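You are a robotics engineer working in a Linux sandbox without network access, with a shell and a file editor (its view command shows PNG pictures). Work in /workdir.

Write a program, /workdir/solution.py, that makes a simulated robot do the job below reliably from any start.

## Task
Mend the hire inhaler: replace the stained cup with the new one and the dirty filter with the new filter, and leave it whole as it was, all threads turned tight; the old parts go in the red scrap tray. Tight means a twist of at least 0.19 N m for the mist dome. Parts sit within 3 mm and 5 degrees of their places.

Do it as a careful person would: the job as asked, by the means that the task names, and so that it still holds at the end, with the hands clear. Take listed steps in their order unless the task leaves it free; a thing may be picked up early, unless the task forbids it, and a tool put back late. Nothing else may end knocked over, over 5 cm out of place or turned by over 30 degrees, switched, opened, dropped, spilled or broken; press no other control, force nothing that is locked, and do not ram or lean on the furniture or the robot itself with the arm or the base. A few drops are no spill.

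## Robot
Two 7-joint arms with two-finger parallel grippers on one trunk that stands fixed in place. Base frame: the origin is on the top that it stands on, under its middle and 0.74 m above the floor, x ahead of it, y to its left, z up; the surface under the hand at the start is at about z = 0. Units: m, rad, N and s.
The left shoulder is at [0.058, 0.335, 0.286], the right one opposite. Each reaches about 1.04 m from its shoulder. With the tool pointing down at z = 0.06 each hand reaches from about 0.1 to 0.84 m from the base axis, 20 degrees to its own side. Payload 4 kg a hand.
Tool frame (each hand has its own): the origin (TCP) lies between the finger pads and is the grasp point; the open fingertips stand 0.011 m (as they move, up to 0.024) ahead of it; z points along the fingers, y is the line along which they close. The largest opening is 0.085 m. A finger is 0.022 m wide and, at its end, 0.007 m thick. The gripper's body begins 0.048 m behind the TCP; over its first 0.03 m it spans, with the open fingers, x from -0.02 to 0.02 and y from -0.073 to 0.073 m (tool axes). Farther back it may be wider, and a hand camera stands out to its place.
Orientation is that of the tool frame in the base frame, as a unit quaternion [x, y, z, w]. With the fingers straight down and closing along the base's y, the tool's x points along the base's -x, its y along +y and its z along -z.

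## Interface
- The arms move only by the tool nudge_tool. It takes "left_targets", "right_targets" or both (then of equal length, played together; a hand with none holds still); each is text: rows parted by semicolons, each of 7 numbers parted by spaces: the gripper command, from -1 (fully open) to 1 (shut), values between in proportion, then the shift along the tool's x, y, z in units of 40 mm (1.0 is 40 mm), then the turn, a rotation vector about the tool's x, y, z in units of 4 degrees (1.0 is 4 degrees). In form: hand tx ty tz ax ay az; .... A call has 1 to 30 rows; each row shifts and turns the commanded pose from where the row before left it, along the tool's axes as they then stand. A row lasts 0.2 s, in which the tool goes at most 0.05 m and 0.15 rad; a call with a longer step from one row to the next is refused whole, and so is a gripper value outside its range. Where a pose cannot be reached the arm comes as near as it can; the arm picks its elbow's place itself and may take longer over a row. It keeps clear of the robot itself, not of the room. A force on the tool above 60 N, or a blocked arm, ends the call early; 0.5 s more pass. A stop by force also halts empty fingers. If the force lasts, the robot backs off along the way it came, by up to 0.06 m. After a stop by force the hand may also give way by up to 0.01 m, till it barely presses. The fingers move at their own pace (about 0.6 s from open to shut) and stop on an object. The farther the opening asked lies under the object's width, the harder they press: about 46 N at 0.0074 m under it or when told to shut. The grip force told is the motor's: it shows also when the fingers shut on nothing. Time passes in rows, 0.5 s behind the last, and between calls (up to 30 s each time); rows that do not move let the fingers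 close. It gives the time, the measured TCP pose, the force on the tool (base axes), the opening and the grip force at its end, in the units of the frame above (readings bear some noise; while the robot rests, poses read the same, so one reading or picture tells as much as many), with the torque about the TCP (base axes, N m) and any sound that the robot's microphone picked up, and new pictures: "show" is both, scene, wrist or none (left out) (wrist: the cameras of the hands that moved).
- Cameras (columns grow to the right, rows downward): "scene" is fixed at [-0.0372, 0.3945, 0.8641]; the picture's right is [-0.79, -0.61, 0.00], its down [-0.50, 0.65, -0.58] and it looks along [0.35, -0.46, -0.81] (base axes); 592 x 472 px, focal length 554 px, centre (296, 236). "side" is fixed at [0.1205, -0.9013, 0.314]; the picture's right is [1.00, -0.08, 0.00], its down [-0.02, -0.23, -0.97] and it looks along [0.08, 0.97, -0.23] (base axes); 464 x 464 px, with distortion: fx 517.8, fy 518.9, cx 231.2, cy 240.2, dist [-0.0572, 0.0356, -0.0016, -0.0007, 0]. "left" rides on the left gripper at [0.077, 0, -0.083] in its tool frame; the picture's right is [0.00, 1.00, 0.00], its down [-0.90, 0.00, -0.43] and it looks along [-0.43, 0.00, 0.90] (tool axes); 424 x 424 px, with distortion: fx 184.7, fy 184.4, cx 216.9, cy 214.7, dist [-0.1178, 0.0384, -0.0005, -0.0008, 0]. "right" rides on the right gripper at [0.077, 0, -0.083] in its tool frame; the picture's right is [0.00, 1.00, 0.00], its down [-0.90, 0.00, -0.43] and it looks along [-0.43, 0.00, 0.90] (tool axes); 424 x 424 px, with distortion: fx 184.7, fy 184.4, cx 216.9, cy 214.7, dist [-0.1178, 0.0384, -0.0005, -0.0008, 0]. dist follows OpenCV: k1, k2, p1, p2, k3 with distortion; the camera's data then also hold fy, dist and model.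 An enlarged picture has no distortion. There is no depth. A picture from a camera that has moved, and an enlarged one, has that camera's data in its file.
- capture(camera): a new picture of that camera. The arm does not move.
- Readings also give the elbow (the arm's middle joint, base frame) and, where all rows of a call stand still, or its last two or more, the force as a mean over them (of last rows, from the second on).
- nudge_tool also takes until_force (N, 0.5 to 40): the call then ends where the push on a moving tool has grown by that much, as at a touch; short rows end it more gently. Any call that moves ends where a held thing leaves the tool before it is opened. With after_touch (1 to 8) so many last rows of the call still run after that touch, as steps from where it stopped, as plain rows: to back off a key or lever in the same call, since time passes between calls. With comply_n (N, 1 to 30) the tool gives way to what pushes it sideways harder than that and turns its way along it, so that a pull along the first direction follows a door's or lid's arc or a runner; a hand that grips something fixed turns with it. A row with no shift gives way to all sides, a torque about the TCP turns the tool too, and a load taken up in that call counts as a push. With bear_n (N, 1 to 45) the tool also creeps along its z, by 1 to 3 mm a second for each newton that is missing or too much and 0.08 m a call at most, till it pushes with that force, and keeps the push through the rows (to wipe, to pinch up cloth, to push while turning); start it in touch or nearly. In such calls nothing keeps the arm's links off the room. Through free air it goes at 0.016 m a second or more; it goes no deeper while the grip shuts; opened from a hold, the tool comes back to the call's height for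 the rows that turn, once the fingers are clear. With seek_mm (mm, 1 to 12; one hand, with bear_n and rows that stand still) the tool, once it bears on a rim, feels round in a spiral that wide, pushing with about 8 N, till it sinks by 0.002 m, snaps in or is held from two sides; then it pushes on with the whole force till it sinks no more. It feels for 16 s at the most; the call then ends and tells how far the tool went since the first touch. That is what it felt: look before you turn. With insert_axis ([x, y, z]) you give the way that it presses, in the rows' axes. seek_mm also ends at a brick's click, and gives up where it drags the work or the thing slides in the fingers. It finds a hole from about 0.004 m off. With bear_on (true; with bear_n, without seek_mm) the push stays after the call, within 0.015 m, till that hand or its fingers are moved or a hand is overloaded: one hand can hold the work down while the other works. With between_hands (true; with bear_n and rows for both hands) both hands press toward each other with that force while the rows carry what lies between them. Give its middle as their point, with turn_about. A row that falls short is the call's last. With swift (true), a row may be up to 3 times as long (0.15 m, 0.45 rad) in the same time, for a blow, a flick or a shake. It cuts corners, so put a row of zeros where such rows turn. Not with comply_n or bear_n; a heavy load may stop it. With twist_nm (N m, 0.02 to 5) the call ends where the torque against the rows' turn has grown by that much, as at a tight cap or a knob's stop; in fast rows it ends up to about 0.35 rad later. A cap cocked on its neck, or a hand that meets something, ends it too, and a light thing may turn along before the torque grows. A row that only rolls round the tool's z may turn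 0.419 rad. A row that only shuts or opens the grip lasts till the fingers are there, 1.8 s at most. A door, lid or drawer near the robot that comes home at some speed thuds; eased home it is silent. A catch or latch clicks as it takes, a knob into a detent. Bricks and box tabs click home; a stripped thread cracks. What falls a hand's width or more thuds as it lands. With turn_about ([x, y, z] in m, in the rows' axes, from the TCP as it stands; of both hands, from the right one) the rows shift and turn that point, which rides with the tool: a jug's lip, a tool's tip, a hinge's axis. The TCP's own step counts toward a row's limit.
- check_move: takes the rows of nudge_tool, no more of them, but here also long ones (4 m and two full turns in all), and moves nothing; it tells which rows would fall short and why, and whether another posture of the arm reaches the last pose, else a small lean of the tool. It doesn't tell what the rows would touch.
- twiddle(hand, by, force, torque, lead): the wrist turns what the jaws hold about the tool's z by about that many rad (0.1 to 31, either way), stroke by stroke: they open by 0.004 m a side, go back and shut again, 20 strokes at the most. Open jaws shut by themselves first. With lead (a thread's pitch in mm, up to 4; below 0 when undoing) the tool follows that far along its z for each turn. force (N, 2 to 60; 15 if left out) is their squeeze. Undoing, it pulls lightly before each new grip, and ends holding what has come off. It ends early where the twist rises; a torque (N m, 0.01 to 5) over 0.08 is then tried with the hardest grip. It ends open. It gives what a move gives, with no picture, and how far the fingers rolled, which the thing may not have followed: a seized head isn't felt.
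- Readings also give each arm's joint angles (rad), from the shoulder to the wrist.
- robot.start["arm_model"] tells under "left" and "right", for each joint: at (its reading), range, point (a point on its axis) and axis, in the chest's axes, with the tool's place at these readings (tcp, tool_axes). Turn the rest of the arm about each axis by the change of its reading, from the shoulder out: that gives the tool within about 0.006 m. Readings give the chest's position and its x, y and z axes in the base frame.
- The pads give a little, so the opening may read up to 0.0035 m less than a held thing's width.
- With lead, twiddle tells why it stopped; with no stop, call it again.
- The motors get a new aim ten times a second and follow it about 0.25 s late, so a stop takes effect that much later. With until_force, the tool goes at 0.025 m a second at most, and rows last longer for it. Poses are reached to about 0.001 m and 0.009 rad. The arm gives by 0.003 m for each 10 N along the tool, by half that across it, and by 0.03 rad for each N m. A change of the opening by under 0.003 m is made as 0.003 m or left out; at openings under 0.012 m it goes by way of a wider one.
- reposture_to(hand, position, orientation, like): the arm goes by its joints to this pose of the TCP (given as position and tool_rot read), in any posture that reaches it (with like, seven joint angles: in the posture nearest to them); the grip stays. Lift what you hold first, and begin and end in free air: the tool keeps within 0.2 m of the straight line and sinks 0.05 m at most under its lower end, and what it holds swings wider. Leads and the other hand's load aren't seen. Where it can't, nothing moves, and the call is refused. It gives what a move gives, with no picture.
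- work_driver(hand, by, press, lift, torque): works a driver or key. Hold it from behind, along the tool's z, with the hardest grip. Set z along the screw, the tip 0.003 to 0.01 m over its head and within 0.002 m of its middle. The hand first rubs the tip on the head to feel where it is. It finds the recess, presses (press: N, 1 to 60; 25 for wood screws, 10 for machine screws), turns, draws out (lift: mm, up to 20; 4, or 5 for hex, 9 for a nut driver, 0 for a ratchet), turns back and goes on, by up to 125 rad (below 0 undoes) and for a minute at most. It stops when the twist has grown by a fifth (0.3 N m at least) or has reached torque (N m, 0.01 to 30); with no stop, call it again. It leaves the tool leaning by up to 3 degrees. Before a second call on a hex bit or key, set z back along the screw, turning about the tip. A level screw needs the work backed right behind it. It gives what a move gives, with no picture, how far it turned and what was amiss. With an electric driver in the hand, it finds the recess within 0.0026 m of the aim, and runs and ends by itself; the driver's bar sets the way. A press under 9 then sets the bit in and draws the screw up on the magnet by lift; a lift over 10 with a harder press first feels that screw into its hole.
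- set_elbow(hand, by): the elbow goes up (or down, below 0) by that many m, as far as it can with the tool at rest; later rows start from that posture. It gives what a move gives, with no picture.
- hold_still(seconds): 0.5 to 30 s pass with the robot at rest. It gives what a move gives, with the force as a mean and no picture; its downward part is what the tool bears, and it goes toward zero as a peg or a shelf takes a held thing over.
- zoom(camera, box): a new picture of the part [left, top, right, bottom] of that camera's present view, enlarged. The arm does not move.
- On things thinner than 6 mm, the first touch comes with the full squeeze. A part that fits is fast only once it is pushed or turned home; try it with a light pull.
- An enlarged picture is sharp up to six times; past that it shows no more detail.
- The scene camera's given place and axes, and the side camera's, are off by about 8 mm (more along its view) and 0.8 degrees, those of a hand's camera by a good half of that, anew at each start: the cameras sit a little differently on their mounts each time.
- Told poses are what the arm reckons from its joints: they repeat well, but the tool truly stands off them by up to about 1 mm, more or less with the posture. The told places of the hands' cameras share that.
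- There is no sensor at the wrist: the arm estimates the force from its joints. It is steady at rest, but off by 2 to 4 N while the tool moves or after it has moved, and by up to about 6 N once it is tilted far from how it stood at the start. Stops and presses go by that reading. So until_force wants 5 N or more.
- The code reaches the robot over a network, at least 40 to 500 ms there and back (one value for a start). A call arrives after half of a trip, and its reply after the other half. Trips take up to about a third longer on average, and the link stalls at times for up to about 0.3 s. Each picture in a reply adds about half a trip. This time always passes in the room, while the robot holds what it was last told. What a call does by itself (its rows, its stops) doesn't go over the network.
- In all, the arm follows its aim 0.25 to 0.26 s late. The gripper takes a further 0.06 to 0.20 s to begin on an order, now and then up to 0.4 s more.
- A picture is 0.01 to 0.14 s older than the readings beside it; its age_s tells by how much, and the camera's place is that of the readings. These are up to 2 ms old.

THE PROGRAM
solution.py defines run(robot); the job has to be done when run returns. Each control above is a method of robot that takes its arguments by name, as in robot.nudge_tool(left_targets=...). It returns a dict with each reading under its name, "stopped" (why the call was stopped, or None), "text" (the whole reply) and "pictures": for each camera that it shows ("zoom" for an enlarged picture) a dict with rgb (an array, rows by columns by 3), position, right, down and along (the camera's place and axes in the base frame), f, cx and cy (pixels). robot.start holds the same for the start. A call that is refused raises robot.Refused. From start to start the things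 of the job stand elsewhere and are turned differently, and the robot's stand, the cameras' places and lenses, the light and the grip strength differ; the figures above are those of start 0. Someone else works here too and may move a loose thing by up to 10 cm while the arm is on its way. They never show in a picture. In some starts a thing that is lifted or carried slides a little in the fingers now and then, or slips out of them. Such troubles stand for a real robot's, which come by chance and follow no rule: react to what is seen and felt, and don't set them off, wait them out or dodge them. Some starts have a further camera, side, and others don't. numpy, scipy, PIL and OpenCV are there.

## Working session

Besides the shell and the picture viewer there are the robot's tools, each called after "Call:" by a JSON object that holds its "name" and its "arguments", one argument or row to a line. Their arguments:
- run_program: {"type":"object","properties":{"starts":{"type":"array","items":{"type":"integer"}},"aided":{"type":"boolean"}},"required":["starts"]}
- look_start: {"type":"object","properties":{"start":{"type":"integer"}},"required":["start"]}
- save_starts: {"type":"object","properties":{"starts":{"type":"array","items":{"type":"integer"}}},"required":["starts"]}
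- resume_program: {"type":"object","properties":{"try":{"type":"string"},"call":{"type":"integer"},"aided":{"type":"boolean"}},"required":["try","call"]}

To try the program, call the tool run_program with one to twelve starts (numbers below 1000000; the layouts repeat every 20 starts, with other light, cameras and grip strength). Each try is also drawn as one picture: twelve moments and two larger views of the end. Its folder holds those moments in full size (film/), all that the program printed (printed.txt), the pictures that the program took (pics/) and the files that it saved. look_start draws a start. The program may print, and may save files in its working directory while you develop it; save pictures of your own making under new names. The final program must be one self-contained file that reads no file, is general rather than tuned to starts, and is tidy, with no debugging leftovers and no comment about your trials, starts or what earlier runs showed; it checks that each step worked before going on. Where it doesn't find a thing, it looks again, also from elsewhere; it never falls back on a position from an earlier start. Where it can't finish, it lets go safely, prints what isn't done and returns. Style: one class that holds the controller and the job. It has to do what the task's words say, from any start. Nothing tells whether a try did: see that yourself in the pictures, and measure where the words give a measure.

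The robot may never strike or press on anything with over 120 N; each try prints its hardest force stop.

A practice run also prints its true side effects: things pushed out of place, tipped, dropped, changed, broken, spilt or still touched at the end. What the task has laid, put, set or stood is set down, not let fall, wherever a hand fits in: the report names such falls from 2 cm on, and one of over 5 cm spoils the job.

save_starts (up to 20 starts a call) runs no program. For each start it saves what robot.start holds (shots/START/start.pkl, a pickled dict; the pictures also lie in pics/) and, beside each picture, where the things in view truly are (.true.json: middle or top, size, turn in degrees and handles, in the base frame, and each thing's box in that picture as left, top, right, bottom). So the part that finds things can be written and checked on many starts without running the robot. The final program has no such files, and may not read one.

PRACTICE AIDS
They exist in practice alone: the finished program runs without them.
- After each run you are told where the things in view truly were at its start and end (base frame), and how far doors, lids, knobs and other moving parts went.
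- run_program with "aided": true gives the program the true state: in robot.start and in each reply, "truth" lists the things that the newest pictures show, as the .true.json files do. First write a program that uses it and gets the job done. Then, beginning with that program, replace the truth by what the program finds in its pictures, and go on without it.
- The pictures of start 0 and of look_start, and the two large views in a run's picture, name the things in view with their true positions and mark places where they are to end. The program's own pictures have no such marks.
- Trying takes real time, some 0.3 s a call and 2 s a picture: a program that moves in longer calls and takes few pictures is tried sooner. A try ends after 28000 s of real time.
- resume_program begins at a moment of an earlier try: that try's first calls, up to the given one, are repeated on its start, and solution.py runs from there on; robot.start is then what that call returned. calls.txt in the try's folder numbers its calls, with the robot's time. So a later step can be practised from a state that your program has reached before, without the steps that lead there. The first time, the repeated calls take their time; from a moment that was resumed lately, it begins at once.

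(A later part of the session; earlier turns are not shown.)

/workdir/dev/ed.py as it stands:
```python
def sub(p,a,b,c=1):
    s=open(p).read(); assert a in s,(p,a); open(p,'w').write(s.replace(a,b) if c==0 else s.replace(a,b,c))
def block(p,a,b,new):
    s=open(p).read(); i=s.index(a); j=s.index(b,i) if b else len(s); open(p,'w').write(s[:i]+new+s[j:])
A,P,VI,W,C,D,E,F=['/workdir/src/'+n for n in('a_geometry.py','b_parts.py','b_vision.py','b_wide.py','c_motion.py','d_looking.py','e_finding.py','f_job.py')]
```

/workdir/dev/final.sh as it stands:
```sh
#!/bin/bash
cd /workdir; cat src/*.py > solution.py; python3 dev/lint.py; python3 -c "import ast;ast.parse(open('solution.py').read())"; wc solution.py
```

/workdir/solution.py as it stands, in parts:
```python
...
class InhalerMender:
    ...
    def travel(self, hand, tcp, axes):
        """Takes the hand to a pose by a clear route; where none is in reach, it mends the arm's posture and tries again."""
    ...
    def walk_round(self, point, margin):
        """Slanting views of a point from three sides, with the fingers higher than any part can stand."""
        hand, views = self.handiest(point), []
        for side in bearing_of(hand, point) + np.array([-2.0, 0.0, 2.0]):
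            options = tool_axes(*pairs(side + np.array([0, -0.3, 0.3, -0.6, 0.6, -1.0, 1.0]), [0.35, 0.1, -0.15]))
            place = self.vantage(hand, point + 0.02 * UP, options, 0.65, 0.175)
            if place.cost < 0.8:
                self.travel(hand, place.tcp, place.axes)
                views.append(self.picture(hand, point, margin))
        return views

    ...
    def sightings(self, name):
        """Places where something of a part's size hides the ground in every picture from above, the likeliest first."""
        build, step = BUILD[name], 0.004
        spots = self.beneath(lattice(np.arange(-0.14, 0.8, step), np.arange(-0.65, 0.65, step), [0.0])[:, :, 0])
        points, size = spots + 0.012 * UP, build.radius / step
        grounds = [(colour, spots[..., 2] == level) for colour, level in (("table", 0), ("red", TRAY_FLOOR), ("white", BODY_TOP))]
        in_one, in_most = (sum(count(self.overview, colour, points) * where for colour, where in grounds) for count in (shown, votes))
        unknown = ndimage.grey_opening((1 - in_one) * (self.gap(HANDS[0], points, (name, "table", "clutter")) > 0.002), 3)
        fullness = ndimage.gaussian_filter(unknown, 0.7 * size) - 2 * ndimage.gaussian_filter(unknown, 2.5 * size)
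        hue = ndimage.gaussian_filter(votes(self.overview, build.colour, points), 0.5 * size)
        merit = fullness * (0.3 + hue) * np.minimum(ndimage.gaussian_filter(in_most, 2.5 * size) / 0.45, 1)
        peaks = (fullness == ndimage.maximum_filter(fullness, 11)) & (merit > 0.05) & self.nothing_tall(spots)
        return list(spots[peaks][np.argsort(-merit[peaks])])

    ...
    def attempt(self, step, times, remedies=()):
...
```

```bash
cd /workdir && sed -n 260,520p src/f_job.py; cat src/g_run.py
```

```text
        self.relax(hand)
        self.set_jaws(hand, roomy(girth(DOME)))
        self.rise(hand, 0.009)
        self.roll(hand, yaw - self.yaw(hand), 0.35)
        tcp = self.seat_of(DOME) + DOME_GRIP + 0.003 * UP
        for above in (0.007, 0.004):
            self.move(hand, tcp + above * UP, tool_axes(yaw, 0.0))
        self.lower(hand, tcp[2])
        self.set_jaws(hand, 0.0)
        self.held[hand] = load

    def relax(self, hand):
        """Takes off the push that is left after bearing down."""
        push = self.force(hand)[2]
        if push > 5:
            self.move(hand, self.aim[hand][0] + push * GIVE * UP, step=0.002)
            self.reckon(hand)

    def dome_grip(self):
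        tcp, best = self.parts[DOME].foot + DOME_GRIP, Record(cost=np.inf)
        for hand in HANDS:
            first, last = self.free_rolls(hand, tcp)
            room = elbow_up(hand, tcp, tool_axes((first + last) / 2, 0.0)).room
            cost = 5.3 - (last - first) + 3 * max(0.3 - room, 0) + 0.4 * self.resting(hand)
            if last - first > 0.5 and cost < best.cost:
                best = Record(cost=cost, hand=hand, axes=tool_axes(first, 0.0), offset=DOME_GRIP, width=girth(DOME))
        return best

    def take_dome_off(self):
        self.find(DOME)
        if DOME not in self.seated:
            return self.clear_away(DOME)
        grip = self.aim_at(DOME, self.dome_grip)
        hand = grip.hand
        self.grasp(DOME, grip)
        self.stay(hand, 4, bear_n=12)
        self.screw(hand, 0.5, 0.05, bear_n=12)
        self.relax(hand)
        for stroke in (THREAD_ANGLE + 0.6, 1.5, 3.0):
            self.screw(hand, stroke, 0.25)
            if self.comes_off(hand, 7):
                self.lift(hand)
                return self.park(hand)
        raise RuntimeError("the mist dome doesn't come off its thread")

    def put_dome_on(self):
        hand = self.take_for_seat(DOME)
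        idle = self.twist(hand)
        if DOME not in self.seated:
            self.lift(hand)
            self.insert(hand)
            self.stay(hand, 4, bear_n=8)
            self.screw(hand, 1.0 - THREAD_ANGLE, 0.2, bear_n=10, twist_nm=0.7)
        self.screw(hand, -THREAD_ANGLE, 0.04, bear_n=12, twist_nm=0.6)
        for _ in range(5):
            self.roll(hand, -0.02, 0.011, bear_n=12)
            twist = self.twist(hand)
            if twist > idle + 3 * TIGHT:
                break
        self.relax(hand)
        self.release(hand)
        twist -= max(idle, self.twist(hand))
        print(f"The mist dome took a twist of {twist:.2f} N m.")
        if twist < 2 * TIGHT:
            raise RuntimeError("the mist dome isn't tight")
        self.check_seated(hand, DOME)

    # ---- The filter cap's push fit ----

    def pulling_poses(self):
        """Poses that lean apart: the hand on the cap's side grips the cap, the other presses the inhaler down."""
        cap, outward = self.parts[CAP], heading(np.float64(self.inhaler.yaw))
        hand = "left" if outward[1] > 0 else "right"
        kind, = usual_grips(cap)
        tcps, axes = kind.tcps, kind.axes
        costs = self.awkwardness(hand, tcps, axes, roomy(kind.width), (CAP, "seats", "inhaler"))
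        press_axes = tool_axes(*pairs(YAWS, np.radians(np.arange(-35.0, 36.0, 5.0))))
        press_axes = press_axes[press_axes[:, :, 2] @ outward > 0.25]
        press_tcps = self.pressing_place(press_axes)
        press_costs = self.awkwardness(OTHER[hand], press_tcps, press_axes, 0.0, ("inhaler",))
        balls, press_balls = hand_balls(kind.width), hand_balls(0.0)
        pressing = carried(press_balls, press_tcps, press_axes)
        best = Record(cost=np.inf)
        for index in np.flatnonzero((costs < np.inf) & (axes[:, :, 2] @ outward < -0.05)):
            pulling = tcps[index] + balls[:, :3] @ axes[index].T
            apart = (length(pressing[:, :, None] - pulling) - press_balls[:, 3:] - balls[:, 3]).min((1, 2))
            both = np.where(apart > 0.006, costs[index] + press_costs + 200 * np.maximum(0.014 - apart, 0), np.inf)
            if both.min() < best.cost:
                best = Record(cost=both.min(), hand=hand, axes=axes[index], offset=tcps[index] - cap.foot, width=kind.width,
                              press_axes=press_axes[both.argmin()])
        return best

    def pressing_place(self, axes):
        return to_base(self.inhaler, HOLD_AT) + 0.005 * UP - tip_reach(0.0) * axes[..., 2]

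    def take_cap_off(self):
        self.find(CAP)
        if CAP not in self.seated:
            return self.clear_away(CAP)
        grip = self.aim_at(CAP, self.pulling_poses)
        hand, helper = grip.hand, OTHER[grip.hand]
        self.grasp(CAP, grip)
        press = self.pressing_place(grip.press_axes)
        aside = press + 0.06 * UP - 0.06 * heading(np.float64(self.inhaler.yaw))
        self.set_jaws(helper, 0.0)
        self.travel(helper, aside, grip.press_axes)
        try:
            if not self.move(helper, press + 0.025 * UP, grip.press_axes) or abs(self.lower(helper, press[2] - 0.008) - 0.008) > 0.006:
                raise RuntimeError("the second hand doesn't get to the inhaler's top")
            self.stay(helper, 6, bear_n=35, bear_on=True, insert_axis=(-UP @ self.axes(helper)).tolist())
            if not self.comes_off(hand, 50):
                raise RuntimeError("the filter cap doesn't come off")
            self.lift(hand)
        finally:
            self.rise(helper, 0.035, 0.01)
            self.reckon(helper)
            self.move(helper, aside, grip.press_axes)
            self.withdraw(helper)
        self.park(hand)

    def put_cap_on(self):
        hand = self.take_for_seat(CAP)
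        if CAP not in self.seated:
            self.lift(hand)
            self.insert(hand)
        self.release(hand)
        axes = tool_axes(self.yaw(hand), 0.0)
        top = self.seat_of(CAP) + (BUILD[CAP].height + tip_reach(0.0)) * UP
        self.set_jaws(hand, 0.0)
        self.move(hand, top + 0.01 * UP, axes)
        self.lower(hand, top[2] - 0.003)
        for force in (30, 45):
            self.stay(hand, 8, bear_n=force)
            if self.sounds[-1:] == ["snap"]:
                break
        self.relax(hand)
        self.rise(hand, 0.02)
        self.check_seated(hand, CAP)
        if self.sounds[-1:] != ["snap"]:
            raise RuntimeError("the filter cap hasn't snapped home")

    # ---- The job ----

    def clear_away(self, name):
        """Moves a part that has fallen on the inhaler or into the tray out of the way."""
        if self.level(middle(self.parts[name])) > 0:
            self.stand_free(name)

    def in_tray(self, part):
        return self.level(middle(part)) == TRAY_FLOOR and load_balls(part)[:, 2].min() < 2 * TRAY_HALF[2] - 0.006

    def scrap(self, name):
        def placing(hand, load):
            return self.best_placing(hand, load, self.tray_spots(hand, name), erect=False)

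        def choose():
            return self.best_grip(name, usual_grips if name in self.seated else other_grips, placing)

        if self.in_tray(self.find(name)) and (name not in self.fallen or choose().cost == np.inf):
            return
        grip = self.aim_at(name, choose)
        hand = grip.hand
        self.grasp(name, grip)
        self.lift(hand)
        self.measure_tray(hand, tool_axes(bearing_of(hand, self.tray.at), 0.0))
        self.set_down(hand, placing(hand, self.held[hand]))
        if not self.examine(hand, name, self.aim[hand][1]) or not self.in_tray(self.parts[name]):
            raise RuntimeError(f"the {name} is not where it was set down")

    def check_scrap(self, name):
        """Makes sure that an old part still lies in the tray."""
        if name in self.parts:
            hand = self.handiest(self.tray.at)
            self.measure_tray(hand, tool_axes(bearing_of(hand, self.tray.at), 0.0))
            self.examine(hand, name, self.aim[hand][1])
        self.scrap(name)

    def install(self, name):
        self.find(name)
        if name not in self.seated - self.fallen:
            hand = self.take_for_seat(name)
            self.lift(hand)
            self.insert(hand)
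            self.release(hand)
            self.check_seated(hand, name)

    def check_seated(self, hand, name):
        expected = self.parts[name]
        part = self.examine(hand, name, self.aim[hand][1])
        if not part or length(part.foot - self.seat_of(name)) > 0.003:
            self.lose(expected)
            raise RuntimeError(f"the {name} isn't seen in its place")

    def let_go(self):
        """Leaves a part that is in its seat there, stands any other on the table, and frees the hands."""
        for hand in HANDS:
            load = self.held[hand]
            if load and load.name in self.seated:
                self.relax(hand)
                self.release(hand)
                continue
            if self.touching[hand] and not load:
                self.set_jaws(hand, min(self.opening(hand) + 0.008, WIDEST))
            self.back_off(hand)
            if load:
                self.park(hand)

    def unload(self):
        """Sets what a hand still holds down right below it."""
        for hand in HANDS:
            if self.held[hand]:
                self.lower(hand, 0.0, 6)
                self.release(hand)

    def attempt(self, step, times, remedies=()):
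        for _ in range(times):
            try:
                step()
                return True
            except RuntimeError as trouble:
                print(f"Trouble: {trouble}.")
                any(self.attempt(remedy, 3) for remedy in remedies)
        return False

    def mend(self):
        steps = [("finding the inhaler, the tray and the new parts", self.survey),
                 ("taking the mist dome off", self.take_dome_off),
                 ("putting the stained cup in the tray", lambda: self.scrap(OLD_CUP)),
                 ("taking the filter cap off", self.take_cap_off),
                 ("fitting the new cup", lambda: self.install(NEW_CUP)),
                 ("screwing the mist dome on", self.put_dome_on),
                 ("putting the dirty filter in the tray", lambda: self.scrap(OLD_FILTER)),
                 ("fitting the new filter", lambda: self.install(NEW_FILTER)),
                 ("pressing the filter cap on", self.put_cap_on),
                 ("a last look at the dirty filter", lambda: self.check_scrap(OLD_FILTER)),
                 ("a last look at the stained cup", lambda: self.check_scrap(OLD_CUP))]
        while steps and self.attempt(steps[0][1], 8, (self.let_go, self.unload)):
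            steps.pop(0)
        for hand in HANDS:
            self.attempt(lambda: self.withdraw(hand), 2)
        print("Not done: " + "; ".join(words for words, _ in steps) + "." if steps else "The inhaler is mended.")


def run(robot):
    InhalerMender(robot).mend()
```

```bash
cd /workdir/dev && python3 - <<'E'
from ed import *
sub(E,"return list(spots[peaks][np.argsort(-merit[peaks])])","return list(spots[peaks][np.argsort(-(merit * fullness)[peaks])])")
sub(D,"""            if place.cost < 0.8:
                self.travel(hand, place.tcp, place.axes)
                views""","""            if place.cost < 0.8 and self.attempt(lambda: self.travel(hand, place.tcp, place.axes), 1):
                views""")
E
cd .. && dev/final.sh && awk 'length>150' solution.py | head; cp -r src dev/src_036
```

```text
unused run
 1665 10278 88303 solution.py
```

Call:
{"name": "run_program", "arguments": {
  "starts": [144,145,146,147,148,149,150,151,152,153,154,155]
}}

```text
start 144: the program ran to its end; ended at 593 s after 376 calls; force stops 0; side effects: none; picture: runs/036_start144/film.png
truly, at the start (base frame, m): new cup middle [0.409, 0.071, 0.019], turned -156.0 degrees; new filter middle [0.156, 0.012, 0.014], turned 79.0 degrees; mist dome middle [0.304, 0.099, 0.09], turned -81.0 degrees; mouthpiece middle [0.304, 0.099, 0.126], turned -81.0 degrees; filter cap middle [0.32, -0.004, 0.071], turned -81.0 degrees; stained cup middle [0.304, 0.099, 0.071], turned -81.0 degrees; red scrap tray top [0.333, -0.277, 0.004], turned -114.0 degrees; leaflet middle [0.533, 0.15, 0.133], turned -81.0 degrees; wash bottle middle [0.641, -0.35, 0.105], turned -106.0 degrees; scrap tray middle [0.333, -0.277, 0.014], turned -114.0 degrees; sea salt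 spray box middle [0.525, 0.508, 0.075], turned -85.0 degrees; sea salt spray box middle [0.506, 0.591, 0.075], turned -78.0 degrees; hire inhaler middle [0.306, 0.054, 0.037], turned -81.0 degrees
truly, at the end (base frame, m): new cup middle [0.305, 0.099, 0.071], turned -106.0 degrees; new filter middle [0.32, -0.004, 0.066], turned 69.0 degrees; mist dome middle [0.304, 0.099, 0.09], turned -164.0 degrees; mouthpiece middle [0.304, 0.099, 0.126], turned -164.0 degrees; filter cap middle [0.32, -0.004, 0.071], turned 29.0 degrees; stained cup middle [0.343, -0.256, 0.023], turned -122.0 degrees; dirty filter middle [0.32, -0.299, 0.018], turned -141.0 degrees; red scrap tray top [0.333, -0.277, 0.004], turned -114.0 degrees; sea salt spray box middle [0.506, 0.591, 0.075], turned -78.0 degrees; sea salt spray box middle [0.525, 0.508, 0.075], turned -85.0 degrees; wash bottle middle [0.641, -0.35, 0.105], turned -106.0 degrees; box of nitrile gloves middle [0.682, -0.672, 0.033], turned -77.0 degrees; scrap tray middle [0.333, -0.277, 0.014], turned -114.0 degrees; leaflet middle [0.358, 0.893, 0.133], turned -171.0 degrees
The mist dome took a twist of 1.02 N m.
The inhaler is mended.

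start 145: the program ran to its end; ended at 568 s after 385 calls; force stops 0; side effects: none; picture: runs/036_start145/film.png
truly, at the start (base frame, m): new cup middle [0.257, 0.345, 0.019], turned -111.0 degrees; new filter middle [0.125, 0.191, 0.014], turned 92.0 degrees; mist dome middle [0.334, 0.132, 0.09], turned -85.0 degrees; mouthpiece middle [0.334, 0.132, 0.126], turned -85.0 degrees; filter cap middle [0.344, 0.027, 0.071], turned -85.0 degrees; stained cup middle [0.334, 0.132, 0.071], turned -85.0 degrees; red scrap tray top [0.198, -0.209, 0.004], turned -99.0 degrees; hire inhaler middle [0.333, 0.086, 0.037], turned -85.0 degrees; leaflet middle [0.538, 0.223, 0.133], turned -85.0 degrees; sea salt spray box middle [0.58, 0.526, 0.075], turned -89.0 degrees; scrap tray middle [0.198, -0.209, 0.014], turned -99.0 degrees; sea salt spray box middle [0.567, 0.61, 0.075], turned -82.0 degrees
truly, at the end (base frame, m): new cup middle [0.334, 0.131, 0.071], turned -121.0 degrees; new filter middle [0.344, 0.027, 0.066], turned 92.0 degrees; mist dome middle [0.334, 0.132, 0.09], turned 144.0 degrees; mouthpiece middle [0.334, 0.132, 0.126], turned 144.0 degrees; filter cap middle [0.344, 0.027, 0.071], turned 56.0 degrees; stained cup middle [0.203, -0.187, 0.023], turned 175.0 degrees; dirty filter middle [0.195, -0.233, 0.018], turned -125.0 degrees; red scrap tray top [0.198, -0.21, 0.004], turned -99.0 degrees; sea salt spray box middle [0.567, 0.61, 0.075], turned -82.0 degrees; sea salt spray box middle [0.58, 0.526, 0.075], turned -89.0 degrees; wash bottle middle [0.643, -0.338, 0.105], turned -110.0 degrees; box of nitrile gloves middle [0.662, -0.662, 0.033], turned -81.0 degrees; leaflet middle [0.538, 0.223, 0.133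], turned -85.0 degrees; pouring frame middle [0.428, -0.844, 0.005], turned -87.0 degrees
The mist dome took a twist of 0.59 N m.
The inhaler is mended.

start 146: the program ran to its end; ended at 551 s after 380 calls; force stops 0; side effects: none; picture: runs/036_start146/film.png
truly, at the start (base frame, m): new cup middle [0.236, 0.03, 0.019], turned -2.0 degrees; new filter middle [0.44, 0.249, 0.014], turned -70.0 degrees; mist dome middle [0.38, -0.033, 0.09], turned -92.0 degrees; mouthpiece middle [0.38, -0.033, 0.126], turned -92.0 degrees; filter cap middle [0.377, -0.138, 0.071], turned -92.0 degrees; stained cup middle [0.38, -0.033, 0.071], turned -92.0 degrees; red scrap tray top [0.253, -0.3, 0.004], turned -89.0 degrees; leaflet middle [0.583, -0.069, 0.133], turned -99.0 degrees; sea salt spray box middle [0.672, 0.328, 0.075], turned -96.0 degrees; hire inhaler middle [0.373, -0.078, 0.037], turned -92.0 degrees; scrap tray middle [0.253, -0.3, 0.014], turned -89.0 degrees; sea salt spray box middle [0.668, 0.414, 0.075], turned -89.0 degrees
truly, at the end (base frame, m): new cup middle [0.38, -0.032, 0.071], turned -22.0 degrees; new filter middle [0.376, -0.138, 0.066], turned -120.0 degrees; mist dome middle [0.38, -0.033, 0.09], turned -164.0 degrees; mouthpiece middle [0.38, -0.033, 0.126], turned -164.0 degrees; filter cap middle [0.377, -0.138, 0.071], turned 38.0 degrees; stained cup middle [0.25, -0.267, 0.023], turned -93.0 degrees; dirty filter middle [0.25, -0.317, 0.018], turned -122.0 degrees; red scrap tray top [0.253, -0.3, 0.004], turned -89.0 degrees; wash bottle middle [0.629, -0.537, 0.105], turned -117.0 degrees; leaflet middle [0.578, 0.738, 0.133], turned 178.0 degrees; sea salt spray box middle [0.668,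 0.414, 0.075], turned -89.0 degrees; box of nitrile gloves middle [0.145, 0.639, 0.033], turned 172.0 degrees; sea salt spray box middle [0.672, 0.328, 0.075], turned -96.0 degrees; scrap tray middle [0.253, -0.3, 0.014], turned -89.0 degrees
The mist dome took a twist of 0.60 N m.
The inhaler is mended.

start 147: the program ran to its end; ended at 684 s after 434 calls; force stops 0; side effects: none; picture: runs/036_start147/film.png
truly, at the start (base frame, m): new cup middle [0.322, 0.211, 0.019], turned 177.0 degrees; new filter middle [0.219, 0.026, 0.014], turned -50.0 degrees; mist dome middle [0.314, 0.074, 0.09], turned -75.0 degrees; mouthpiece middle [0.314, 0.074, 0.126], turned -75.0 degrees; filter cap middle [0.341, -0.028, 0.071], turned -75.0 degrees; stained cup middle [0.314, 0.074, 0.071], turned -75.0 degrees; red scrap tray top [0.37, -0.248, 0.004], turned -98.0 degrees; leaflet middle [0.55, 0.07, 0.133], turned -71.0 degrees; scrap tray middle [0.37, -0.248, 0.014], turned -98.0 degrees; hire inhaler middle [0.32, 0.029, 0.037], turned -75.0 degrees; wash bottle middle [0.697, -0.338, 0.105], turned -100.0 degrees
truly, at the end (base frame, m): new cup middle [0.314, 0.074, 0.071], turned 178.0 degrees; new filter middle [0.341, -0.028, 0.066], turned 171.0 degrees; mist dome middle [0.313, 0.073, 0.09], turned -165.0 degrees; mouthpiece middle [0.313, 0.073, 0.126], turned -165.0 degrees; filter cap middle [0.341, -0.028, 0.071], turned 55.0 degrees; stained cup middle [0.376, -0.221, 0.023], turned -95.0 degrees; dirty filter middle [0.365, -0.271, 0.018], turned -45.0 degrees; red scrap tray top [0.37, -0.248, 0.004], turned -98.0 degrees; sea salt spray box middle [0.463, 0.584, 0.075], turned -72.0 degrees; sea salt spray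 box middle [0.49, 0.503, 0.075], turned -79.0 degrees; wash bottle middle [0.697, -0.338, 0.105], turned -100.0 degrees; leaflet middle [0.283, 0.869, 0.133], turned -165.0 degrees
Trouble: the new cup is not where it was.
The mist dome took a twist of 0.43 N m.
The inhaler is mended.

start 148: the program ran to its end; ended at 586 s after 381 calls; force stops 0; side effects: none; picture: runs/036_start148/film.png
truly, at the start (base frame, m): new cup middle [0.263, 0.368, 0.019], turned -115.0 degrees; new filter middle [0.16, 0.307, 0.014], turned -168.0 degrees; mist dome middle [0.341, 0.117, 0.09], turned -91.0 degrees; mouthpiece middle [0.341, 0.117, 0.126], turned -91.0 degrees; filter cap middle [0.339, 0.012, 0.071], turned -91.0 degrees; stained cup middle [0.341, 0.117, 0.071], turned -91.0 degrees; red scrap tray top [0.358, -0.24, 0.004], turned -104.0 degrees; leaflet middle [0.549, 0.167, 0.133], turned -93.0 degrees; hire inhaler middle [0.336, 0.072, 0.037], turned -91.0 degrees; scrap tray middle [0.358, -0.24, 0.014], turned -104.0 degrees; sea salt spray box middle [0.63, 0.481, 0.075], turned -95.0 degrees
truly, at the end (base frame, m): new cup middle [0.342, 0.117, 0.071], turned -166.0 degrees; new filter middle [0.338, 0.012, 0.066], turned -68.0 degrees; mist dome middle [0.342, 0.117, 0.09], turned -179.0 degrees; mouthpiece middle [0.342, 0.117, 0.126], turned -179.0 degrees; filter cap middle [0.339, 0.012, 0.071], turned 19.0 degrees; stained cup middle [0.364, -0.219, 0.023], turned 169.0 degrees; dirty filter middle [0.356, -0.265, 0.018], turned -61.0 degrees; red scrap tray top [0.359, -0.239, 0.004], turned -104.0 degrees; sea salt spray box middle [0.626, 0.566, 0.075], turned -88.0 degrees; sea salt spray box middle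 [0.63, 0.481, 0.075], turned -95.0 degrees; wash bottle middle [0.596, -0.384, 0.105], turned -116.0 degrees; box of nitrile gloves middle [0.579, -0.708, 0.033], turned -87.0 degrees; leaflet middle [0.533, 0.889, 0.133], turned 179.0 degrees
The mist dome took a twist of 1.16 N m.
The inhaler is mended.

start 149: the program ran to its end; ended at 575 s after 386 calls; force stops 0; side effects: none; picture: runs/036_start149/film.png
truly, at the start (base frame, m): new cup middle [0.367, 0.221, 0.019], turned -113.0 degrees; new filter middle [0.453, 0.24, 0.014], turned -42.0 degrees; mist dome middle [0.39, 0.111, 0.09], turned -91.0 degrees; mouthpiece middle [0.39, 0.111, 0.126], turned -91.0 degrees; filter cap middle [0.389, 0.006, 0.071], turned -91.0 degrees; stained cup middle [0.39, 0.111, 0.071], turned -91.0 degrees; red scrap tray top [0.395, -0.18, 0.004], turned -77.0 degrees; hire inhaler middle [0.385, 0.066, 0.037], turned -91.0 degrees; scrap tray middle [0.395, -0.18, 0.014], turned -77.0 degrees; leaflet middle [0.624, 0.124, 0.133], turned -91.0 degrees
truly, at the end (base frame, m): new cup middle [0.391, 0.111, 0.071], turned -83.0 degrees; new filter middle [0.389, 0.007, 0.066], turned -72.0 degrees; mist dome middle [0.39, 0.111, 0.09], turned -172.0 degrees; mouthpiece middle [0.39, 0.111, 0.126], turned -172.0 degrees; filter cap middle [0.389, 0.006, 0.071], turned 9.0 degrees; stained cup middle [0.385, -0.157, 0.023], turned -99.0 degrees; dirty filter middle [0.402, -0.204, 0.018], turned -30.0 degrees; red scrap tray top [0.395, -0.18, 0.004], turned -77.0 degrees; sea salt spray box middle [0.67, 0.563, 0.075], turned -88.0 degrees; wash bottle middle [0.65, -0.387, 0.105], turned -116.0 degrees; box of nitrile gloves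 middle [0.636, -0.711, 0.033], turned -87.0 degrees
The mist dome took a twist of 1.01 N m.
The inhaler is mended.

start 150: the program ran to its end; ended at 646 s after 385 calls; force stops 0; side effects: none; picture: runs/036_start150/film.png
truly, at the start (base frame, m): new cup middle [0.063, 0.126, 0.019], turned -2.0 degrees; new filter middle [0.078, -0.037, 0.014], turned -16.0 degrees; mist dome middle [0.221, 0.015, 0.09], turned -45.0 degrees; mouthpiece middle [0.221, 0.015, 0.126], turned -45.0 degrees; filter cap middle [0.295, -0.059, 0.071], turned -45.0 degrees; stained cup middle [0.221, 0.015, 0.071], turned -45.0 degrees; red scrap tray top [0.335, -0.337, 0.004], turned -10.0 degrees; leaflet middle [0.36, 0.153, 0.133], turned -39.0 degrees; scrap tray middle [0.335, -0.337, 0.014], turned -10.0 degrees; wash bottle middle [0.758, -0.15, 0.105], turned -70.0 degrees; hire inhaler middle [0.249, -0.02, 0.037], turned -45.0 degrees
truly, at the end (base frame, m): new cup middle [0.221, 0.015, 0.071], turned -31.0 degrees; new filter middle [0.296, -0.059, 0.066], turned -16.0 degrees; mist dome middle [0.221, 0.015, 0.09], turned -131.0 degrees; mouthpiece middle [0.221, 0.015, 0.126], turned -131.0 degrees; filter cap middle [0.295, -0.059, 0.071], turned -5.0 degrees; stained cup middle [0.361, -0.34, 0.023], turned -75.0 degrees; dirty filter middle [0.313, -0.333, 0.018], turned -104.0 degrees; red scrap tray top [0.335, -0.337, 0.004], turned -10.0 degrees; sea salt spray box middle [0.16, 0.476, 0.075], turned -49.0 degrees; scrap tray middle [0.335, -0.337, 0.014], turned -10.0 degrees; sea salt spray box middle [0.096, 0.532, 0.075], turned -42.0 degrees
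The mist dome took a twist of 0.58 N m.
The inhaler is mended.

start 151: the program ran to its end; ended at 604 s after 374 calls; force stops 0; side effects: none; picture: runs/036_start151/film.png
truly, at the start (base frame, m): new cup middle [0.429, -0.056, 0.019], turned -120.0 degrees; new filter middle [0.278, 0.151, 0.014], turned -54.0 degrees; mist dome middle [0.379, 0.134, 0.09], turned -86.0 degrees; mouthpiece middle [0.379, 0.134, 0.126], turned -86.0 degrees; filter cap middle [0.386, 0.029, 0.071], turned -86.0 degrees; stained cup middle [0.379, 0.134, 0.071], turned -86.0 degrees; red scrap tray top [0.442, -0.236, 0.004], turned -87.0 degrees; hire inhaler middle [0.377, 0.089, 0.037], turned -86.0 degrees; scrap tray middle [0.442, -0.236, 0.014], turned -87.0 degrees; leaflet middle [0.615, 0.147, 0.133], turned -86.0 degrees
truly, at the end (base frame, m): new cup middle [0.379, 0.134, 0.071], turned -139.0 degrees; new filter middle [0.386, 0.029, 0.066], turned 167.0 degrees; mist dome middle [0.379, 0.134, 0.09], turned -169.0 degrees; mouthpiece middle [0.379, 0.134, 0.126], turned -169.0 degrees; filter cap middle [0.386, 0.029, 0.071], turned 54.0 degrees; stained cup middle [0.44, -0.214, 0.023], turned 170.0 degrees; dirty filter middle [0.438, -0.255, 0.018], turned 135.0 degrees; red scrap tray top [0.442, -0.236, 0.004], turned -87.0 degrees; sea salt spray box middle [0.624, 0.606, 0.075], turned -83.0 degrees; sea salt spray box middle [0.635, 0.521, 0.075], turned -90.0 degrees; wash bottle middle [0.675, -0.344, 0.105], turned -111.0 degrees; box of nitrile gloves middle [0.686, -0.668, 0.033], turned -82.0 degrees; pouring frame middle [0.447, -0.844, 0.005], turned -88.0 degrees
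The mist dome took a twist of 0.65 N m.
The inhaler is mended.

start 152: the program ran to its end; ended at 556 s after 372 calls; force stops 0; side effects: none; picture: runs/036_start152/film.png
truly, at the start (base frame, m): new cup middle [0.292, 0.18, 0.019], turned 145.0 degrees; new filter middle [0.316, 0.29, 0.014], turned 124.0 degrees; mist dome middle [0.338, 0.066, 0.09], turned -85.0 degrees; mouthpiece middle [0.338, 0.066, 0.126], turned -85.0 degrees; filter cap middle [0.347, -0.039, 0.071], turned -85.0 degrees; stained cup middle [0.338, 0.066, 0.071], turned -85.0 degrees; red scrap tray top [0.447, -0.257, 0.004], turned -62.0 degrees; scrap tray middle [0.447, -0.257, 0.014], turned -62.0 degrees; hire inhaler middle [0.337, 0.02, 0.037], turned -85.0 degrees; leaflet middle [0.577, 0.074, 0.133], turned -85.0 degrees; wash bottle middle [0.648, -0.403, 0.105], turned -110.0 degrees
truly, at the end (base frame, m): new cup middle [0.338, 0.066, 0.071], turned 125.0 degrees; new filter middle [0.348, -0.039, 0.066], turned 105.0 degrees; mist dome middle [0.338, 0.066, 0.09], turned 141.0 degrees; mouthpiece middle [0.338, 0.066, 0.126], turned 141.0 degrees; filter cap middle [0.348, -0.039, 0.071], turned 57.0 degrees; stained cup middle [0.456, -0.28, 0.023], turned -165.0 degrees; dirty filter middle [0.436, -0.24, 0.018], turned 166.0 degrees; red scrap tray top [0.447, -0.257, 0.004], turned -62.0 degrees; sea salt spray box middle [0.568, 0.545, 0.075], turned -82.0 degrees; sea salt spray box middle [0.582, 0.461, 0.075], turned -89.0 degrees; wash bottle middle [0.648, -0.403, 0.105], turned -110.0 degrees; leaflet middle [0.438, 0.855, 0.133], turned -175.0 degrees; box of nitrile gloves middle [0.669, -0.727, 0.033], turned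 -81.0 degrees; scrap tray middle [0.447, -0.257, 0.014], turned -62.0 degrees
The mist dome took a twist of 0.72 N m.
The inhaler is mended.

start 153: the program ran to its end; ended at 764 s after 431 calls; force stops 0; side effects: none; picture: runs/036_start153/film.png
truly, at the start (base frame, m): new cup middle [0.18, 0.309, 0.019], turned -11.0 degrees; new filter middle [0.112, 0.179, 0.014], turned -103.0 degrees; mist dome middle [0.24, 0.08, 0.09], turned -59.0 degrees; mouthpiece middle [0.24, 0.08, 0.126], turned -59.0 degrees; filter cap middle [0.294, -0.011, 0.071], turned -59.0 degrees; stained cup middle [0.24, 0.08, 0.071], turned -59.0 degrees; red scrap tray top [0.253, -0.273, 0.004], turned -56.0 degrees; leaflet middle [0.457, 0.133, 0.133], turned -55.0 degrees; sea salt spray box middle [0.293, 0.541, 0.075], turned -63.0 degrees; sea salt spray box middle [0.244, 0.611, 0.075], turned -56.0 degrees; hire inhaler middle [0.259, 0.038, 0.037], turned -59.0 degrees; wash bottle middle [0.721, -0.211, 0.105], turned -84.0 degrees
truly, at the end (base frame, m): new cup middle [0.24, 0.08, 0.071], turned -42.0 degrees; new filter middle [0.294, -0.011, 0.066], turned -104.0 degrees; mist dome middle [0.24, 0.08, 0.09], turned -140.0 degrees; mouthpiece middle [0.24, 0.08, 0.126], turned -140.0 degrees; filter cap middle [0.294, -0.011, 0.071], turned 40.0 degrees; stained cup middle [0.242, -0.256, 0.023], turned -110.0 degrees; dirty filter middle [0.269, -0.3, 0.018], turned -59.0 degrees; red scrap tray top [0.253, -0.274, 0.004], turned -56.0 degrees; sea salt spray box middle [0.293, 0.541, 0.075], turned -63.0 degrees; sea salt spray box middle [0.244, 0.611, 0.075], turned -56.0 degrees
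Trouble: the new cup is not where it was.
The mist dome took a twist of 0.86 N m.
The inhaler is mended.

start 154: the program ran to its end; ended at 681 s after 424 calls; force stops 0; side effects: none; picture: runs/036_start154/film.png
truly, at the start (base frame, m): new cup middle [0.381, 0.245, 0.019], turned 51.0 degrees; new filter middle [0.248, 0.101, 0.014], turned 132.0 degrees; mist dome middle [0.367, 0.05, 0.09], turned -103.0 degrees; mouthpiece middle [0.367, 0.05, 0.126], turned -103.0 degrees; filter cap middle [0.343, -0.052, 0.071], turned -103.0 degrees; stained cup middle [0.367, 0.05, 0.071], turned -103.0 degrees; red scrap tray top [0.198, -0.201, 0.004], turned -106.0 degrees; leaflet middle [0.561, 0.082, 0.133], turned -106.0 degrees; hire inhaler middle [0.352, 0.008, 0.037], turned -103.0 degrees; scrap tray middle [0.198, -0.201, 0.014], turned -106.0 degrees; sea salt spray box middle [0.725, 0.346, 0.075], turned -107.0 degrees
truly, at the end (base frame, m): new cup middle [0.367, 0.05, 0.071], turned 32.0 degrees; new filter middle [0.343, -0.052, 0.066], turned 132.0 degrees; mist dome middle [0.367, 0.05, 0.09], turned -175.0 degrees; mouthpiece middle [0.367, 0.05, 0.126], turned -175.0 degrees; filter cap middle [0.343, -0.052, 0.071], turned 6.0 degrees; stained cup middle [0.194, -0.227, 0.023], turned -133.0 degrees; dirty filter middle [0.209, -0.182, 0.018], turned -163.0 degrees; red scrap tray top [0.198, -0.201, 0.004], turned -106.0 degrees; wash bottle middle [0.511, -0.493, 0.105], turned -128.0 degrees; box of nitrile gloves middle [0.27, 0.756, 0.033], turned 161.0 degrees; box of nitrile gloves middle [0.428, -0.806, 0.033], turned -99.0 degrees; sea salt spray box middle [0.738, 0.431, 0.075], turned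 -100.0 degrees
The mist dome took a twist of 0.62 N m.
Trouble: the filter cap is not where it was.
The inhaler is mended.

start 155: the program ran to its end; ended at 657 s after 433 calls; force stops 0; side effects: none; picture: runs/036_start155/film.png
truly, at the start (base frame, m): new cup middle [0.324, 0.308, 0.019], turned -42.0 degrees; new filter middle [0.4, 0.206, 0.014], turned -85.0 degrees; mist dome middle [0.385, 0.108, 0.09], turned -91.0 degrees; mouthpiece middle [0.385, 0.108, 0.126], turned -91.0 degrees; filter cap middle [0.383, 0.003, 0.071], turned -91.0 degrees; stained cup middle [0.385, 0.108, 0.071], turned -91.0 degrees; red scrap tray top [0.301, -0.194, 0.004], turned -109.0 degrees; hire inhaler middle [0.379, 0.063, 0.037], turned -91.0 degrees; leaflet middle [0.598, 0.019, 0.133], turned -90.0 degrees; scrap tray middle [0.301, -0.194, 0.014], turned -109.0 degrees; sea salt spray box middle [0.673, 0.473, 0.075], turned -95.0 degrees; sea salt spray box middle [0.669, 0.558, 0.075], turned -88.0 degrees
truly, at the end (base frame, m): new cup middle [0.385, 0.108, 0.071], turned -62.0 degrees; new filter middle [0.383, 0.002, 0.066], turned 145.0 degrees; mist dome middle [0.385, 0.108, 0.09], turned -169.0 degrees; mouthpiece middle [0.385, 0.108, 0.126], turned -169.0 degrees; filter cap middle [0.383, 0.003, 0.071], turned 19.0 degrees; stained cup middle [0.295, -0.218, 0.023], turned -132.0 degrees; dirty filter middle [0.31, -0.172, 0.018], turned -150.0 degrees; red scrap tray top [0.301, -0.194, 0.004], turned -109.0 degrees; sea salt spray box middle [0.669, 0.558, 0.075], turned -88.0 degrees; wash bottle middle [0.641, -0.393, 0.105], turned -116.0 degrees; box of nitrile gloves middle [0.625, -0.717, 0.033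], turned -87.0 degrees
The mist dome took a twist of 0.62 N m.
Trouble: the filter cap slipped out of the fingers.
The inhaler is mended.
```

View /workdir/runs/036_start155/film.png

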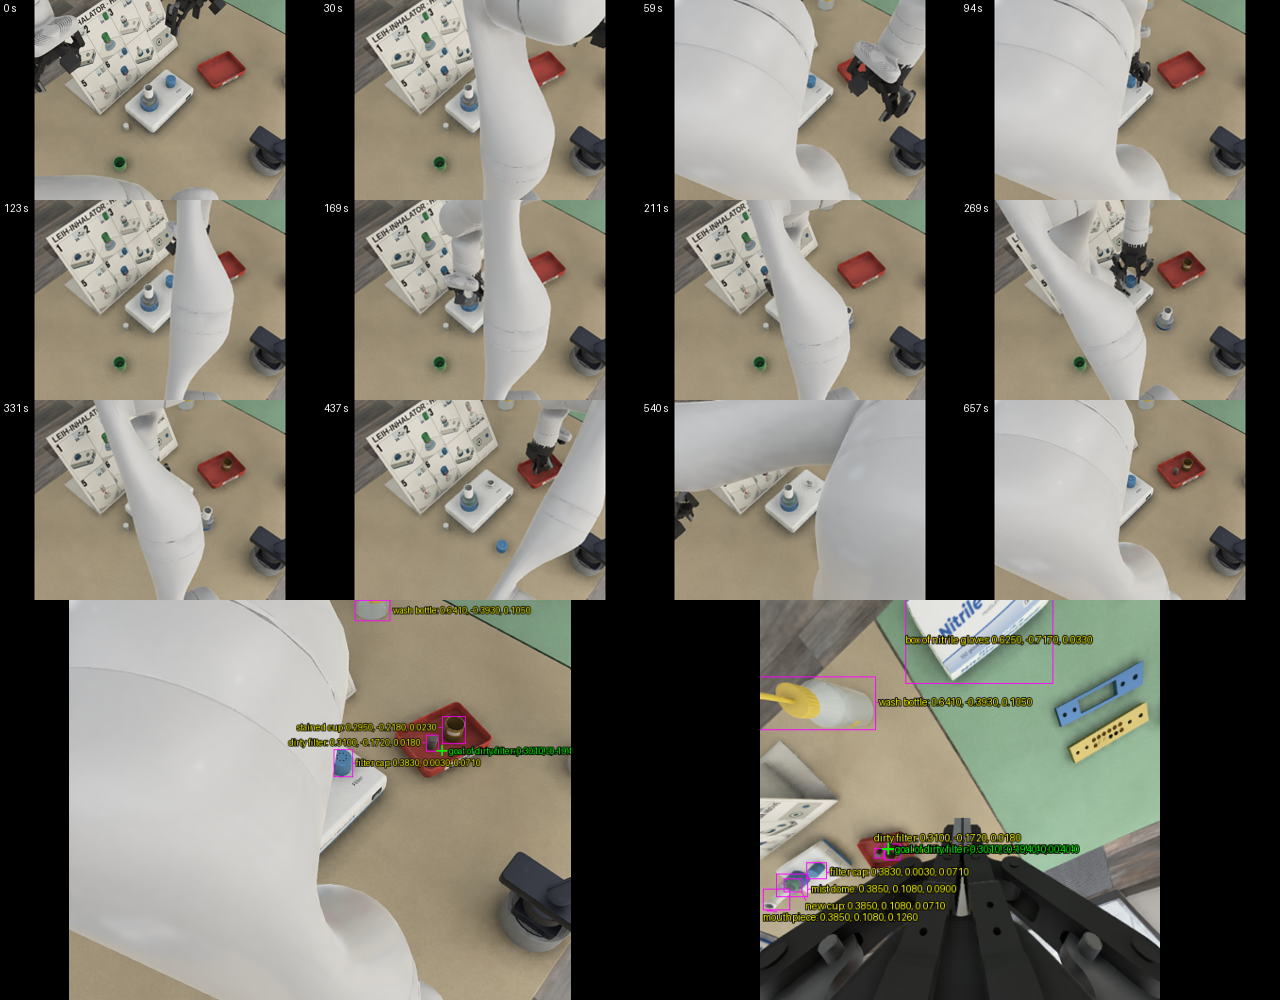

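```bash
cd /workdir && ls runs/036_start155 && cat runs/036_start155/printed.txt && tail -75 runs/036_start155/calls.txt | cut -c1-170
```

```text
calls.txt
film
film.png
pics
printed.txt
solution.py
The mist dome took a twist of 0.62 N m.
Trouble: the filter cap slipped out of the fingers.
The inhaler is mended.
359 536.5 s check_move
360 538.6 s nudge_tool
361 539.9 s nudge_tool
362 540.0 s capture
363 540.1 s check_move
364 543.5 s nudge_tool
365 543.5 s capture
366 543.7 s check_move
367 546.5 s nudge_tool
368 546.5 s capture
369 546.6 s check_move
370 549.4 s nudge_tool
371 549.5 s capture
372 559.8 s check_move
373 566.3 s nudge_tool
374 566.4 s check_move
375 573.4 s nudge_tool
376 573.4 s zoom
377 573.6 s check_move
378 577.7 s nudge_tool
379 577.8 s zoom
380 577.9 s check_move
381 582.3 s nudge_tool
382 582.3 s zoom
383 591.3 s check_move
384 595.9 s nudge_tool
385 596.0 s zoom
386 596.3 s check_move
387 597.8 s nudge_tool
388 598.6 s nudge_tool
389 598.7 s zoom
390 599.7 s nudge_tool
391 601.9 s nudge_tool
392 603.5 s nudge_tool
393 604.7 s nudge_tool
394 604.8 s check_move
395 608.4 s nudge_tool
396 608.5 s zoom
397 608.8 s zoom
398 609.1 s check_move
399 610.9 s nudge_tool
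400 611.7 s nudge_tool
401 612.4 s nudge_tool
402 612.5 s zoom
403 615.2 s nudge_tool
404 616.4 s nudge_tool
405 617.7 s nudge_tool
406 618.9 s nudge_tool
407 619.7 s nudge_tool
408 621.3 s nudge_tool
409 622.3 s nudge_tool
410 623.2 s nudge_tool
411 625.4 s nudge_tool
412 627.0 s nudge_tool
413 627.8 s nudge_tool
414 627.9 s check_move
415 629.5 s nudge_tool
416 629.5 s zoom
417 629.9 s check_move
418 635.0 s nudge_tool
419 635.1 s check_move
420 641.5 s nudge_tool
421 641.5 s zoom
422 642.2 s check_move
423 643.9 s nudge_tool
424 644.0 s zoom
425 644.3 s check_move
426 646.1 s nudge_tool
427 646.2 s zoom
428 646.8 s check_move
429 648.6 s nudge_tool
430 648.7 s zoom
431 649.0 s check_move
432 655.6 s nudge_tool
433 656.6 s nudge_tool
```

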